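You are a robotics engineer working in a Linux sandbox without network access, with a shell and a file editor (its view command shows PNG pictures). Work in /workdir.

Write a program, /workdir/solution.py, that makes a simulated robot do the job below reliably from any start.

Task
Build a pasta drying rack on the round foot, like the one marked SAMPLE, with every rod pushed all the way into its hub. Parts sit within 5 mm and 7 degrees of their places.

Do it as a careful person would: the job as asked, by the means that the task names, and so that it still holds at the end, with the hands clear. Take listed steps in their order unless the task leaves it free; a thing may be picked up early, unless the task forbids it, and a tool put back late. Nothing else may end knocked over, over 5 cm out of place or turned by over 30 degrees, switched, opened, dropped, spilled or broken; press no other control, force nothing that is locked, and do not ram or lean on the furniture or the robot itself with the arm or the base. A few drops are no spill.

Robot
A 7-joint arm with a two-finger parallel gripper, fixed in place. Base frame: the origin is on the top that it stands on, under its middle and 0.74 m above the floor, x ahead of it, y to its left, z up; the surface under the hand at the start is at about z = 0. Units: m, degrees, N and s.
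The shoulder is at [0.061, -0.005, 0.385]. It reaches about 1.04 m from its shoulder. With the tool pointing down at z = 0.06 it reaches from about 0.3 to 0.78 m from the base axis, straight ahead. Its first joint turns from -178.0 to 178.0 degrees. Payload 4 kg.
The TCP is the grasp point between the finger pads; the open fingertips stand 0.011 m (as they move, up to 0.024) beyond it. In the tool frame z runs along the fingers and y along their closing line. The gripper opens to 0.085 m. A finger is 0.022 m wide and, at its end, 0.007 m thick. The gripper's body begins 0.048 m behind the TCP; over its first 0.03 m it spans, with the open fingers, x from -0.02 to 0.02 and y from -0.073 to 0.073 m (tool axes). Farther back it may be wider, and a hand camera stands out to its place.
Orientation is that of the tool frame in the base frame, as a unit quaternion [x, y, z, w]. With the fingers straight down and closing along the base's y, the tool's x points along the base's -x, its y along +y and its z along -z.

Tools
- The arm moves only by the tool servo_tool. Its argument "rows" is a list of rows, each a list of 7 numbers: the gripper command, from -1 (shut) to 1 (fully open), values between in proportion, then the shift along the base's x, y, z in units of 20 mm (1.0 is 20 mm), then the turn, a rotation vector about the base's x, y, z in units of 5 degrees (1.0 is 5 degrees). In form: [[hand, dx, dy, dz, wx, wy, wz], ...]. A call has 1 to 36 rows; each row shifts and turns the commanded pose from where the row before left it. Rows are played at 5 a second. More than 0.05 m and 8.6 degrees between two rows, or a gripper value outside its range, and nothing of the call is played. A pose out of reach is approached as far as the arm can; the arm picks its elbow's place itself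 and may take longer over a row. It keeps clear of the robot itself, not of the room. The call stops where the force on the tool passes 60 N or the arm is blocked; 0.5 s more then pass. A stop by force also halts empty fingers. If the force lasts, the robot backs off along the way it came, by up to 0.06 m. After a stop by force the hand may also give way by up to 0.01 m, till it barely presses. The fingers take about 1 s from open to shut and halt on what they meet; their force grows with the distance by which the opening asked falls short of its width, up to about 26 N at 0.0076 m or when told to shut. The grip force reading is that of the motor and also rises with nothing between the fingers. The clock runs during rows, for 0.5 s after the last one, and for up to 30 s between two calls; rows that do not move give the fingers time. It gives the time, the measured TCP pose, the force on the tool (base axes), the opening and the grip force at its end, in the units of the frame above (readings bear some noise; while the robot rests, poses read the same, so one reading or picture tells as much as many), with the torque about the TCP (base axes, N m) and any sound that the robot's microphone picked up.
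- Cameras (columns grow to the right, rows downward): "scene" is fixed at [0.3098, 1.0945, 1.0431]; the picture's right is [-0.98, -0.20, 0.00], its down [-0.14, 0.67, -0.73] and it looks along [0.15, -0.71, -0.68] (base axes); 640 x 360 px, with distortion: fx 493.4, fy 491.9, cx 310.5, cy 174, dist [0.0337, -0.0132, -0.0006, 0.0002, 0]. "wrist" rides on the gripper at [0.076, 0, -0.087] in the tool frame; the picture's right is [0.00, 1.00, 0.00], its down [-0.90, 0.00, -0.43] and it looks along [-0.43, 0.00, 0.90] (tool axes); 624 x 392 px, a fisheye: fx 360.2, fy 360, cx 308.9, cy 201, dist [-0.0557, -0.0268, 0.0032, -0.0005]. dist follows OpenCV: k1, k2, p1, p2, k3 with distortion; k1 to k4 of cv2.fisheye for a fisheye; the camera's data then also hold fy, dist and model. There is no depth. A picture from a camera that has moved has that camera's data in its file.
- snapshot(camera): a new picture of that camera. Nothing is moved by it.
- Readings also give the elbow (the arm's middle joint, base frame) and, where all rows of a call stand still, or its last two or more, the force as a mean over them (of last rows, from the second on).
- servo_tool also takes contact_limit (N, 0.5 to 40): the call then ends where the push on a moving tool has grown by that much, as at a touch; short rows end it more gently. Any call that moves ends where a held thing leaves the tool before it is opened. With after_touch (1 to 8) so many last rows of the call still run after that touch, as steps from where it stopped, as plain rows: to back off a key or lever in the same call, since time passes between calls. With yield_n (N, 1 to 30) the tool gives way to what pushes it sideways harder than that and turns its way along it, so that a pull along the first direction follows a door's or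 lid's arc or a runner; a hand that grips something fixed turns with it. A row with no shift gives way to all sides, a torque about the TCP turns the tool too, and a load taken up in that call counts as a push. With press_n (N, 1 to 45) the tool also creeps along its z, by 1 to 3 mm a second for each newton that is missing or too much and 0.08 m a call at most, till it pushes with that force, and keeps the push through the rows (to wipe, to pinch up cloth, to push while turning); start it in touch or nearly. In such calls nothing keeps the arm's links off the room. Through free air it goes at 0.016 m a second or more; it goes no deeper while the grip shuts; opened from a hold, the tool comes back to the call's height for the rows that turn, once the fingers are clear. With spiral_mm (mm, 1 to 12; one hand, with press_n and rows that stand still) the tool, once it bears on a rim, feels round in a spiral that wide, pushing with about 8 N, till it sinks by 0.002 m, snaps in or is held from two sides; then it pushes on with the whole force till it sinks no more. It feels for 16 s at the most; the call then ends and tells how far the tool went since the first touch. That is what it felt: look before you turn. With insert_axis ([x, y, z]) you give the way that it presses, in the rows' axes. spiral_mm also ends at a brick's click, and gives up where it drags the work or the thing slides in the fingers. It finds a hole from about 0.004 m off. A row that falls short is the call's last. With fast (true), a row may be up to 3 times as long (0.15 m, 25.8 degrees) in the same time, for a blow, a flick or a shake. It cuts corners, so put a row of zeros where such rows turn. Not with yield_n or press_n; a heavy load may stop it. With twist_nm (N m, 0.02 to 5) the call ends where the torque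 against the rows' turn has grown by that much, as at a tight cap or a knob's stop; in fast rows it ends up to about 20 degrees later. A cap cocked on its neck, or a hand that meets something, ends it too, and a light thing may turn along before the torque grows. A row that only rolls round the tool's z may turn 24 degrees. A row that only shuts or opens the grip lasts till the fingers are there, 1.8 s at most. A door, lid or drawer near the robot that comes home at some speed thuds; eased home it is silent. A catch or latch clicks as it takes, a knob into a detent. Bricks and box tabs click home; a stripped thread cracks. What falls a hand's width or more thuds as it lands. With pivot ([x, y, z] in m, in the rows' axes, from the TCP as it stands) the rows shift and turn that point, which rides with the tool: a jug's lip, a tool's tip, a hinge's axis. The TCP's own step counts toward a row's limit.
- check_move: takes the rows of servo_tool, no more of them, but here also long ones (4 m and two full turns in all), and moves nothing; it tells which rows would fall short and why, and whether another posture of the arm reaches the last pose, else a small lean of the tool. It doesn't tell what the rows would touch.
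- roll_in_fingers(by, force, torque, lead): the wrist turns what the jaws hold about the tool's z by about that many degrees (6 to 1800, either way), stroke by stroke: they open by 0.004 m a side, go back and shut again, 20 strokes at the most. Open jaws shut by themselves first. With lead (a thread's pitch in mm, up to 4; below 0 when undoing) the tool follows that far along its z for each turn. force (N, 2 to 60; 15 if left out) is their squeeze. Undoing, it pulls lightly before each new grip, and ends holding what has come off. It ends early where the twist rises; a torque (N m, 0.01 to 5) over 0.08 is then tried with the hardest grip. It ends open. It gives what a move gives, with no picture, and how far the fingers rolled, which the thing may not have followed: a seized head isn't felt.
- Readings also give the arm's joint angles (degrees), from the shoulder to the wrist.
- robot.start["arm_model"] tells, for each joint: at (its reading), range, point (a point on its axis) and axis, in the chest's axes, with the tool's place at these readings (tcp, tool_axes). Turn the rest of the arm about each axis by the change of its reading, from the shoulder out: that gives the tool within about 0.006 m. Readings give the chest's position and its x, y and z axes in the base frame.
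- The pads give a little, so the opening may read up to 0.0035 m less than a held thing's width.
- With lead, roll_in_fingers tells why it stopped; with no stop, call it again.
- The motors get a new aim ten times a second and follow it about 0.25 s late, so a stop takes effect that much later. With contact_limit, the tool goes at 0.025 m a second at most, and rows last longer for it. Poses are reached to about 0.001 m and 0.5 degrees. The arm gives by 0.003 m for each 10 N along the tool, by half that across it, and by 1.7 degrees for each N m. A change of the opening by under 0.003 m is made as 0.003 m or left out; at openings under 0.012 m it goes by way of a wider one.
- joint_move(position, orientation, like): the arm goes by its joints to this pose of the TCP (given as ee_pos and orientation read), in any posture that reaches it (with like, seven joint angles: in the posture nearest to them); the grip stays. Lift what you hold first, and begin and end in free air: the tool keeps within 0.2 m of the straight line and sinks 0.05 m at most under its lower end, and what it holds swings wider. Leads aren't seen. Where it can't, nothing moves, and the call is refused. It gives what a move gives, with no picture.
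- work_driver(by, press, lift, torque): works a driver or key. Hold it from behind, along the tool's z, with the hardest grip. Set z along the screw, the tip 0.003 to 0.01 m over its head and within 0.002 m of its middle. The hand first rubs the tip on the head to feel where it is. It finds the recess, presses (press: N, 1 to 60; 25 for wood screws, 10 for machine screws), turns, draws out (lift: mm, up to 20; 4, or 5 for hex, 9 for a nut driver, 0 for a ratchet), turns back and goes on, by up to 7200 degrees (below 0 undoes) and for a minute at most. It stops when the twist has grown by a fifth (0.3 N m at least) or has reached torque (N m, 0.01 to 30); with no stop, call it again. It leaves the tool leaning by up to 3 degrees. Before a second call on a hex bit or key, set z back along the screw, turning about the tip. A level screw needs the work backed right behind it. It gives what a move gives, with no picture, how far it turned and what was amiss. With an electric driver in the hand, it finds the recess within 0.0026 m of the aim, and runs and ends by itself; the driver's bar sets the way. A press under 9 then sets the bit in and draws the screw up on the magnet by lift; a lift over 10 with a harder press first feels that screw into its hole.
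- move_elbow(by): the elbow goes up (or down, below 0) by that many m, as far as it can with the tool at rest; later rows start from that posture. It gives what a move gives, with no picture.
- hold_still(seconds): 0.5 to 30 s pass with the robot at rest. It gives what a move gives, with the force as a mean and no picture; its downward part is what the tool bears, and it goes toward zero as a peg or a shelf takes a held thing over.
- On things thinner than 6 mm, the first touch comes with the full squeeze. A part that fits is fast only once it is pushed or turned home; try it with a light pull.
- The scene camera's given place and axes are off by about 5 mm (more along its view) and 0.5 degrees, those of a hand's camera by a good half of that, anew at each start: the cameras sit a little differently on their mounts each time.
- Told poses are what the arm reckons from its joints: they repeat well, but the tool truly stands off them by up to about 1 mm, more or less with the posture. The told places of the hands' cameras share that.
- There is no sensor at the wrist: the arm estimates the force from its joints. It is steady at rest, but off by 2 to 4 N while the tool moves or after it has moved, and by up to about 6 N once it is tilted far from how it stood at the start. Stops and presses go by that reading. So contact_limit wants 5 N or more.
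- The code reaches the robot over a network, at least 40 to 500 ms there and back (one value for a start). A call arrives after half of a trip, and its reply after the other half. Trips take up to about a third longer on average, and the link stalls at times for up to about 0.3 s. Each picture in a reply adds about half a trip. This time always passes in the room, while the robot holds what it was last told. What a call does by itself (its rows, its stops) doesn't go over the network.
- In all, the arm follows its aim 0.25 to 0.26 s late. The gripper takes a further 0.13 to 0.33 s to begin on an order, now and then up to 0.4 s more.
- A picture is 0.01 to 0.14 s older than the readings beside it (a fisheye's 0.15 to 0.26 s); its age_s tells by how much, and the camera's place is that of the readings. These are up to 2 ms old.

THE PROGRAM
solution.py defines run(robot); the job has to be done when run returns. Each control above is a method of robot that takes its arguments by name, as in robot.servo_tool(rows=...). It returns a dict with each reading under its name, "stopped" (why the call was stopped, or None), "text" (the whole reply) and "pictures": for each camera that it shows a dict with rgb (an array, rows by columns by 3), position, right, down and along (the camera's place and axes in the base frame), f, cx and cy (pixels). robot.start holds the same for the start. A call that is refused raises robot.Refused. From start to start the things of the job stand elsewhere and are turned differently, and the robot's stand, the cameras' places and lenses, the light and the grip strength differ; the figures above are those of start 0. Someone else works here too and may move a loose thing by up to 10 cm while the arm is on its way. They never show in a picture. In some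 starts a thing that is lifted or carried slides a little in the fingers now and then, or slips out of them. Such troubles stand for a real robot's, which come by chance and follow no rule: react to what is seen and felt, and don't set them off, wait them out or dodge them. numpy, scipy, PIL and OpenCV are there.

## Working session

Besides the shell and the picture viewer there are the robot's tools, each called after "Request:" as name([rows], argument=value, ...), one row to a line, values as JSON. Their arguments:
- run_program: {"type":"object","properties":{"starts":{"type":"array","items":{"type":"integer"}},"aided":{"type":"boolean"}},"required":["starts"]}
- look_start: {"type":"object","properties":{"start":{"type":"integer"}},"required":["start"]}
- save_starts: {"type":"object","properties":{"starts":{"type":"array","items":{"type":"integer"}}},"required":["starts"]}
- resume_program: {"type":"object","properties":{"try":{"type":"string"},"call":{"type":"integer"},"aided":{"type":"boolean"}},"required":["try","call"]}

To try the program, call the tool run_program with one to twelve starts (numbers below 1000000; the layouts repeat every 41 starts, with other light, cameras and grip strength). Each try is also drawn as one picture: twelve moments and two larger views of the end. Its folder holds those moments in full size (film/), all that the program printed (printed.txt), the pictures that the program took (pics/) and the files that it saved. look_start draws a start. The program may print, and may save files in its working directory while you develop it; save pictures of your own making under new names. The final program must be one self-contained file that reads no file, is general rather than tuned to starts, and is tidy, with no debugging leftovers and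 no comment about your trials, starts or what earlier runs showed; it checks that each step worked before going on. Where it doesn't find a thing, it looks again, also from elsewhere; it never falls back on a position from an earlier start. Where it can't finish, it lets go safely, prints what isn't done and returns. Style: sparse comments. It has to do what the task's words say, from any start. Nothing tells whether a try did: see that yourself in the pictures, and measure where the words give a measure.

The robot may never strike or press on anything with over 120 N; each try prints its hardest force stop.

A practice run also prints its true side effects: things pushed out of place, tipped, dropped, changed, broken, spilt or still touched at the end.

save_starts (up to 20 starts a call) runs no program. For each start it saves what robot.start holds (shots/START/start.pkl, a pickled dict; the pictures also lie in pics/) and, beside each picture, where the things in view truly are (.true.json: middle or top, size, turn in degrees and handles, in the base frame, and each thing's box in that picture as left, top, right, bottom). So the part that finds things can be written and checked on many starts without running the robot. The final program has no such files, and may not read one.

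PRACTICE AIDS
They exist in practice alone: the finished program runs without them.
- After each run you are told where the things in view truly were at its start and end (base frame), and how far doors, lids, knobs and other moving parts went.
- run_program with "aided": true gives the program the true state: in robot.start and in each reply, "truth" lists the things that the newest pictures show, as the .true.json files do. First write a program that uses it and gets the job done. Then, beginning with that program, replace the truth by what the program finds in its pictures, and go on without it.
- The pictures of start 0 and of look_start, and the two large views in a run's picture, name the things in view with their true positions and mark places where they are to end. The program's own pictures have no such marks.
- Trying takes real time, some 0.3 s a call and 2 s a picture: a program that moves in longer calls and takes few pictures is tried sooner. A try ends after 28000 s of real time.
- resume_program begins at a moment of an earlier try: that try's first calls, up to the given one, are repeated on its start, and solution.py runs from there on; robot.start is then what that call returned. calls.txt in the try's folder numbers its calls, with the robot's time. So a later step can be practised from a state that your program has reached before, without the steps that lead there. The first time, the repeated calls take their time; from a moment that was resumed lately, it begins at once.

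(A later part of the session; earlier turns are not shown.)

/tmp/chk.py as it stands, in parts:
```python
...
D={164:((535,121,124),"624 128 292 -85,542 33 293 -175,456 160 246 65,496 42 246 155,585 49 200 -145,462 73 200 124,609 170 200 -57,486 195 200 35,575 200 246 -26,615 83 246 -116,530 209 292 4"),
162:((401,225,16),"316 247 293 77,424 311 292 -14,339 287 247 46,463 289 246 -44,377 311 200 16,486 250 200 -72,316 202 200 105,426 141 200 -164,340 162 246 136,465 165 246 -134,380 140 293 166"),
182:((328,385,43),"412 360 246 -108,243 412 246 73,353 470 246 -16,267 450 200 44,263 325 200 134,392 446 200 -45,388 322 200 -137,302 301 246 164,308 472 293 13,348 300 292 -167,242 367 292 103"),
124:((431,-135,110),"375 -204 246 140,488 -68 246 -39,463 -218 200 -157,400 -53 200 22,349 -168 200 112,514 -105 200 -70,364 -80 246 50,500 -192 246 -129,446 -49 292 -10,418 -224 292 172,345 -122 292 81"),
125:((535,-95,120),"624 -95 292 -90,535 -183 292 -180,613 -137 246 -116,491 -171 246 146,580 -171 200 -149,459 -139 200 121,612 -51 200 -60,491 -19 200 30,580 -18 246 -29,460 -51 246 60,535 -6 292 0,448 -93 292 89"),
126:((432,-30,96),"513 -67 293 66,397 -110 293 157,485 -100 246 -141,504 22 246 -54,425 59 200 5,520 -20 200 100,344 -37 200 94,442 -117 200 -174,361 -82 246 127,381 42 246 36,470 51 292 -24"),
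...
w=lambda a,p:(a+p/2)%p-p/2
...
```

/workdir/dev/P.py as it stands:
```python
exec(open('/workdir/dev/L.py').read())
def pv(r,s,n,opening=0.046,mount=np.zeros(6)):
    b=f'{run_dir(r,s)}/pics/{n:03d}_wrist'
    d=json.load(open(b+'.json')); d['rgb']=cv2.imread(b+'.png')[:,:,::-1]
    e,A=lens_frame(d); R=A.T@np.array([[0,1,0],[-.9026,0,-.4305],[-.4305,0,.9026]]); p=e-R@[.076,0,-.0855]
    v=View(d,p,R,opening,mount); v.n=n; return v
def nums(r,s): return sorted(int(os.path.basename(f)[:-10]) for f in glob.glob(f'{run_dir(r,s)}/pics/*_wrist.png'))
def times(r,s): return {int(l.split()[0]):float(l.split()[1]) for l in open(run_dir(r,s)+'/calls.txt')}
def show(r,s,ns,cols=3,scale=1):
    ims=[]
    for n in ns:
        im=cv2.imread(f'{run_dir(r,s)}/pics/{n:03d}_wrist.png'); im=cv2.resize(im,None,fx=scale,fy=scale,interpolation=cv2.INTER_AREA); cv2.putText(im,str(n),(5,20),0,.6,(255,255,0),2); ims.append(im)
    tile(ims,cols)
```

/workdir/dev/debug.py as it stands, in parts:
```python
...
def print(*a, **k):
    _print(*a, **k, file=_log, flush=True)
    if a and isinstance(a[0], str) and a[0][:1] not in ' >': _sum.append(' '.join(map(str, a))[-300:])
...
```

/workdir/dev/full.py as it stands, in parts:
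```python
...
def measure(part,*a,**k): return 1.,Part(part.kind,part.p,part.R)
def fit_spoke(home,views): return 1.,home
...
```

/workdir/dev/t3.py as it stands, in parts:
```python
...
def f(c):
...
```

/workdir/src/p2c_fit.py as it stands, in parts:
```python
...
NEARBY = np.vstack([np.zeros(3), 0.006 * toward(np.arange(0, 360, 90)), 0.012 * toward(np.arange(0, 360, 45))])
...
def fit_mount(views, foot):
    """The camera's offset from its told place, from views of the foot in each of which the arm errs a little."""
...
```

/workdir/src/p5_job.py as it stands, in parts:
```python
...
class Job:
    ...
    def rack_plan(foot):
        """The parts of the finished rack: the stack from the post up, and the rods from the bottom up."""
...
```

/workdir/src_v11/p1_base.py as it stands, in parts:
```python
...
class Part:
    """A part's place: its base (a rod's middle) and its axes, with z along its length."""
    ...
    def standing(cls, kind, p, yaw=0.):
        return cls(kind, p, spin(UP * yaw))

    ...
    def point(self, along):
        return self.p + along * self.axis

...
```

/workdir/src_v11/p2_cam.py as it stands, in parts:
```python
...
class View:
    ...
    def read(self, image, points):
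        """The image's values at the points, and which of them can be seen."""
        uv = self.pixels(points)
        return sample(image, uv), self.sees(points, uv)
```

View /workdir/pics/ends69.png

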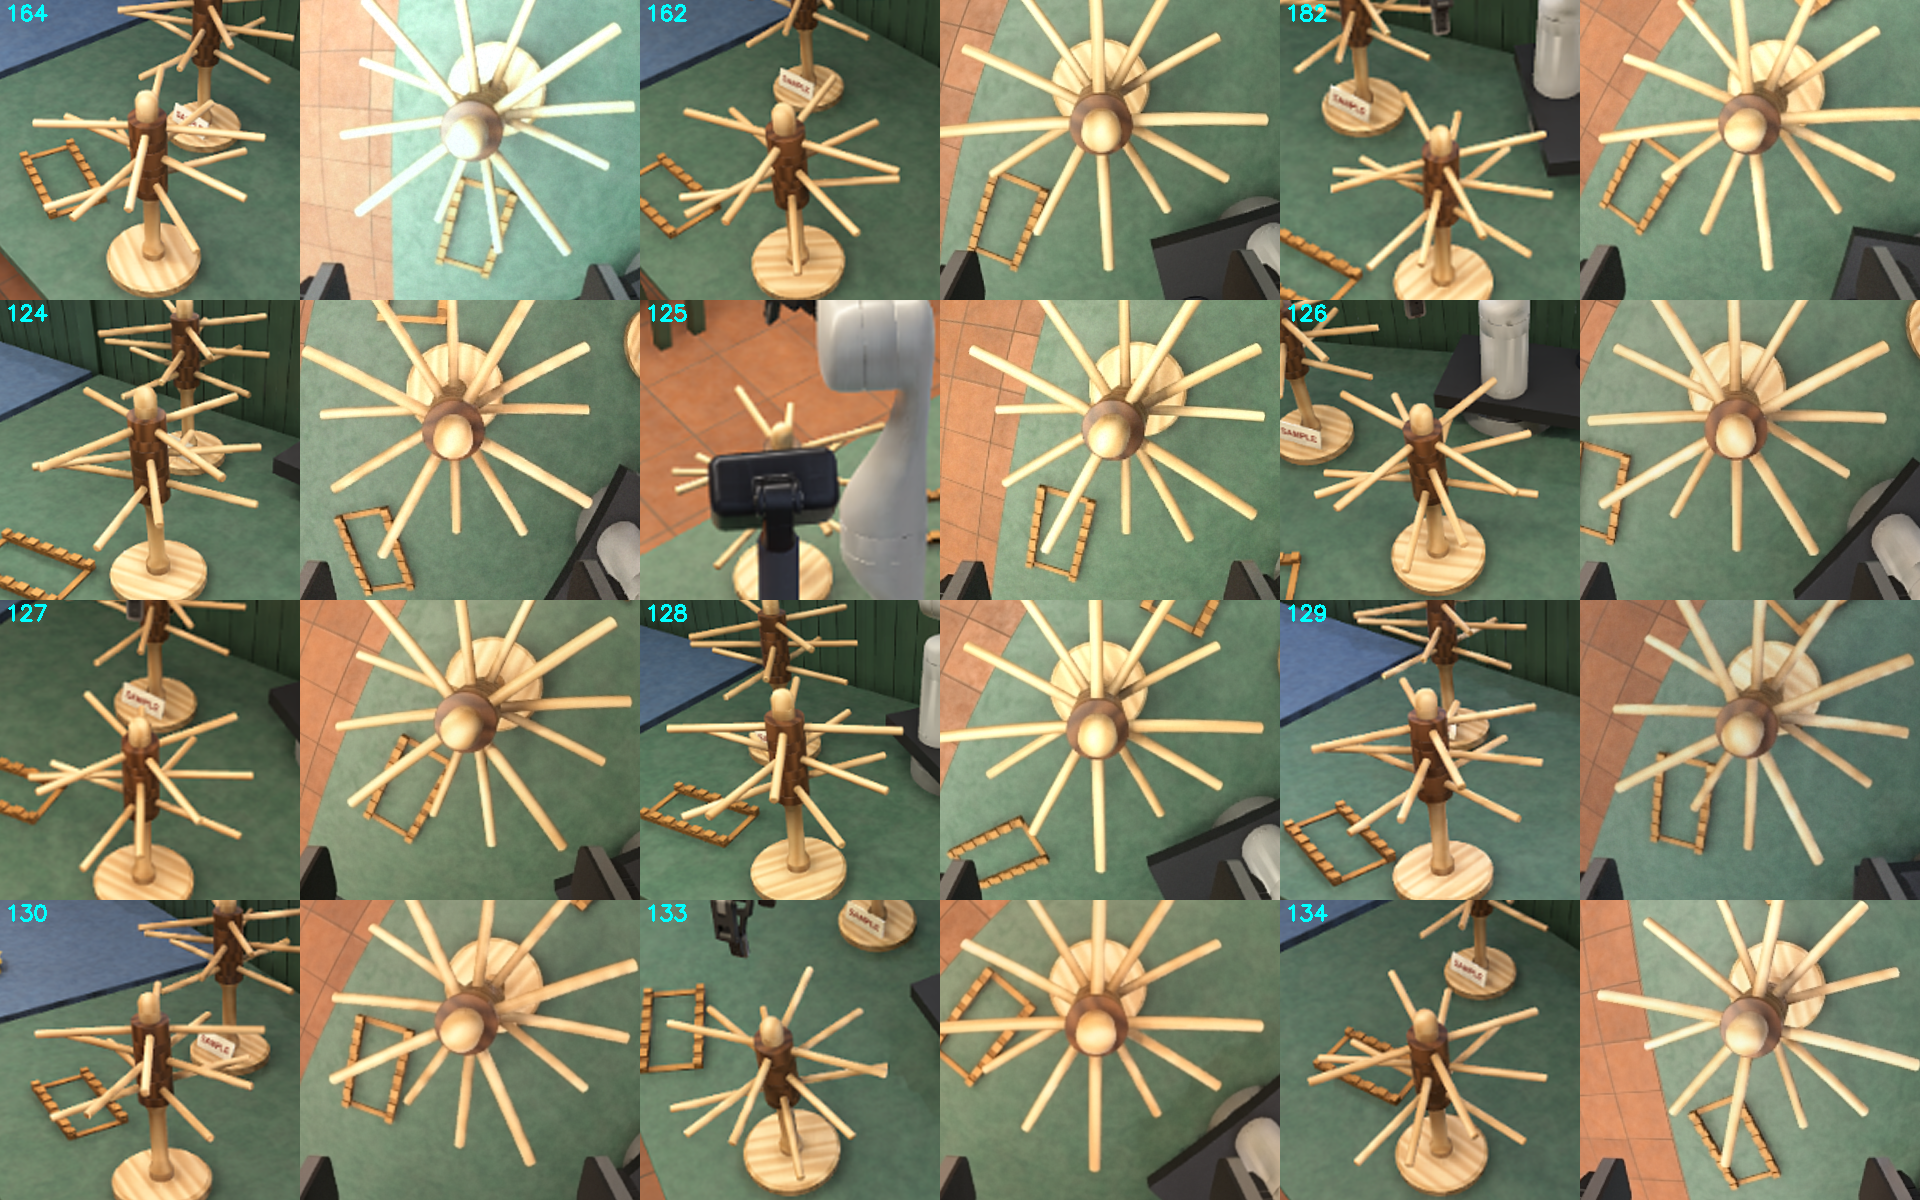

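```bash
cd /workdir && cat >> /tmp/chk.py <<'E'
print()
A=[]
for s,((x,y,yaw),t) in D.items():
    R=np.array([r.split() for r in t.split(',')],float); lv=np.round((R[:,2]-200)/46)
    d=R[:,:2]-[x,y]; b=np.degrees(np.arctan2(d[:,1],d[:,0])); side=88*np.radians(w(b-yaw-30*lv,90)); A+=list(side)
    print(s,'side mean %.1f sd %.1f max %.1f'%(side.mean(),side.std(),np.abs(side).max()))
print('all sd',np.std(A).round(2),'mean',np.mean(A).round(2))
E
python /tmp/chk.py | tail -14; cat > /tmp/m.py <<'E'
exec(open('/workdir/dev/P.py').read())
src=open('/tmp/chk.py').read().split('w=lambda')[0]; exec(src)
F0={133:(.412,.032),124:(.387,-.076),134:(.608,-.089),125:(.535,-.095),126:(.431,-.029)}
for s,f0 in F0.items():
    ns=nums(69,s); V=[pv(69,s,n,0.085) for n in ns[:30]]; foot=Part('foot',np.array([*f0,0]))
    cal=[v for v in V if np.linalg.norm(np.cross(foot.point(0.03)-v.p,v.R[:,2]))<0.012 and v.p[2]<0.3][:7]
    q,mount=fit_mount(cal,foot)
    (x,y,yaw),_=D[s]; vs=[pv(69,s,n,0.085,mount) for n in ns[-2:]]
    stack,rods=Job.rack_plan(Part.standing('foot',np.array([x,y,0])/1000,yaw))
    qk,k=measure(stack[-1],vs,[0.005,0.005,0],[0,0,0],starts=NEARBY); sh=k.p-stack[-1].p
    out=[]
    for r in rods:
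        h=Part('rod',r.p+sh,r.R); qq,f=fit_spoke(h,vs); out.append((f.p-h.p)@h.R*1000 if qq>0.5 else [np.nan]*3)
    out=np.array(out); print(s,len(cal),round(q,2),'knob shift',(sh*1e3).round(1),'\n side',out[:,0].round(1),'\n out ',(-out[:,2]).round(1))
E
python /tmp/m.py
```

```text
164 side mean -0.2 sd 0.9 max 1.3
162 side mean -0.3 sd 0.9 max 1.5
182 side mean 0.0 sd 0.8 max 1.8
124 side mean 1.2 sd 1.1 max 3.0
125 side mean 0.0 sd 1.0 max 2.6
126 side mean -0.4 sd 1.3 max 2.3
127 side mean -0.3 sd 0.7 max 1.5
128 side mean 0.0 sd 1.0 max 2.0
129 side mean 0.6 sd 0.7 max 2.3
130 side mean 0.5 sd 0.5 max 1.5
133 side mean 0.9 sd 1.5 max 3.5
134 side mean 0.6 sd 1.4 max 3.1
all sd 1.14 mean 0.22
133 7 0.89 knob shift [1.9 0.8 0. ] 
 side [-0.4 -0.   0.2 -0.8 -0.7  0.9 -0.3 -0.7 -1.4 -0.1 -2.2  1.1] 
 out  [-0.3 -0.1 -0.1 -0.1 -0.7 -1.1 -0.1  0.1 -0.7 -0.5 -0.1  0.5]
124 7 0.92 knob shift [ 0.6 -1.2  0. ] 
 side [-1.2 -1.6 -1.4 -1.  -0.7 -0.4 -0.9 -0.2 -0.6 -1.8 -0.  -1. ] 
 out  [ 0.1 -0.1 -0.9 -0.1 -0.1 -0.7 -0.5 -0.1 -0.1 -0.3 -0.7 -0.1]
134 7 0.99 knob shift [ 0.8 -0.6 -0. ] 
 side [-0.4  0.3 -2.  -0.3 -0.1 -0.3  0.2 -0.5 -1.   0.1  0.1 -0. ] 
 out  [-0.1  0.1 -0.7 -0.9 -0.1 -0.1 -1.1 -0.1  0.5 -0.1 -0.1  0.1]
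125 7 0.98 knob shift [ 0.6  0.5 -0. ] 
 side [-0.3  0.1  0.2 -0.5  0.5  0.4 -1.6 -0.7  1.5  1.  -0.4 -0.7] 
 out  [ 0.1 -0.7 -1.1 -0.1 -0.1 -0.3 -0.1 -0.1 -0.1 -0.5 -0.3 -0.1]
126 7 0.98 knob shift [ 2.   0.5 -0. ] 
 side [ 1.3  1.2  0.1 -0.3  0.4 -0.6 -0.7  0.9 -1.3 -0.3  1.8  1.2] 
 out  [-0.5 -0.1 -0.1 -1.1 -0.9 -0.1 -0.1 -0.9 -0.1  0.3  0.7 -0.3]
```

```bash
cd /workdir && cmp solution.py runs/069_start134/solution.py && echo unchanged; grep -n "open(\|pickle\|imwrite\|truth\|print(" solution.py; grep -n "#" solution.py | grep -v -- "-----"; cat runs/069_start*/printed.txt | sort | uniq -c; grep -l Setback runs/069_start*/printed.txt | wc -l
```

```text
unchanged
2009:                print(f'Setback: {trouble}.')
2057:        print(f'Giving up: {trouble}.')
2061:    print(f'Not in place: {", ".join(left)}.' if left else 'The rack is built.')
505:    # An edge that lies well beyond another one is likely to belong to the background.
718:    # The wrist may pass through its straight position only within the plane of the arm.
758:        # The arm needs less room at the robot's own mast, which its elbow dodges by itself.
1033:                # An arm that only gives under a load keeps its aim.
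1185:        # A picture is older than its readings, so the hand has to be at rest beforehand.
      4 Setback: a rod did not go into its hole.
      1 Setback: the foot slipped out of the fingers.
      1 Setback: the post does not sit on its peg.
      8 Setback: the rod slid in the fingers.
      2 Setback: the rod slipped out of the fingers.
     12 The rack is built.
7
```

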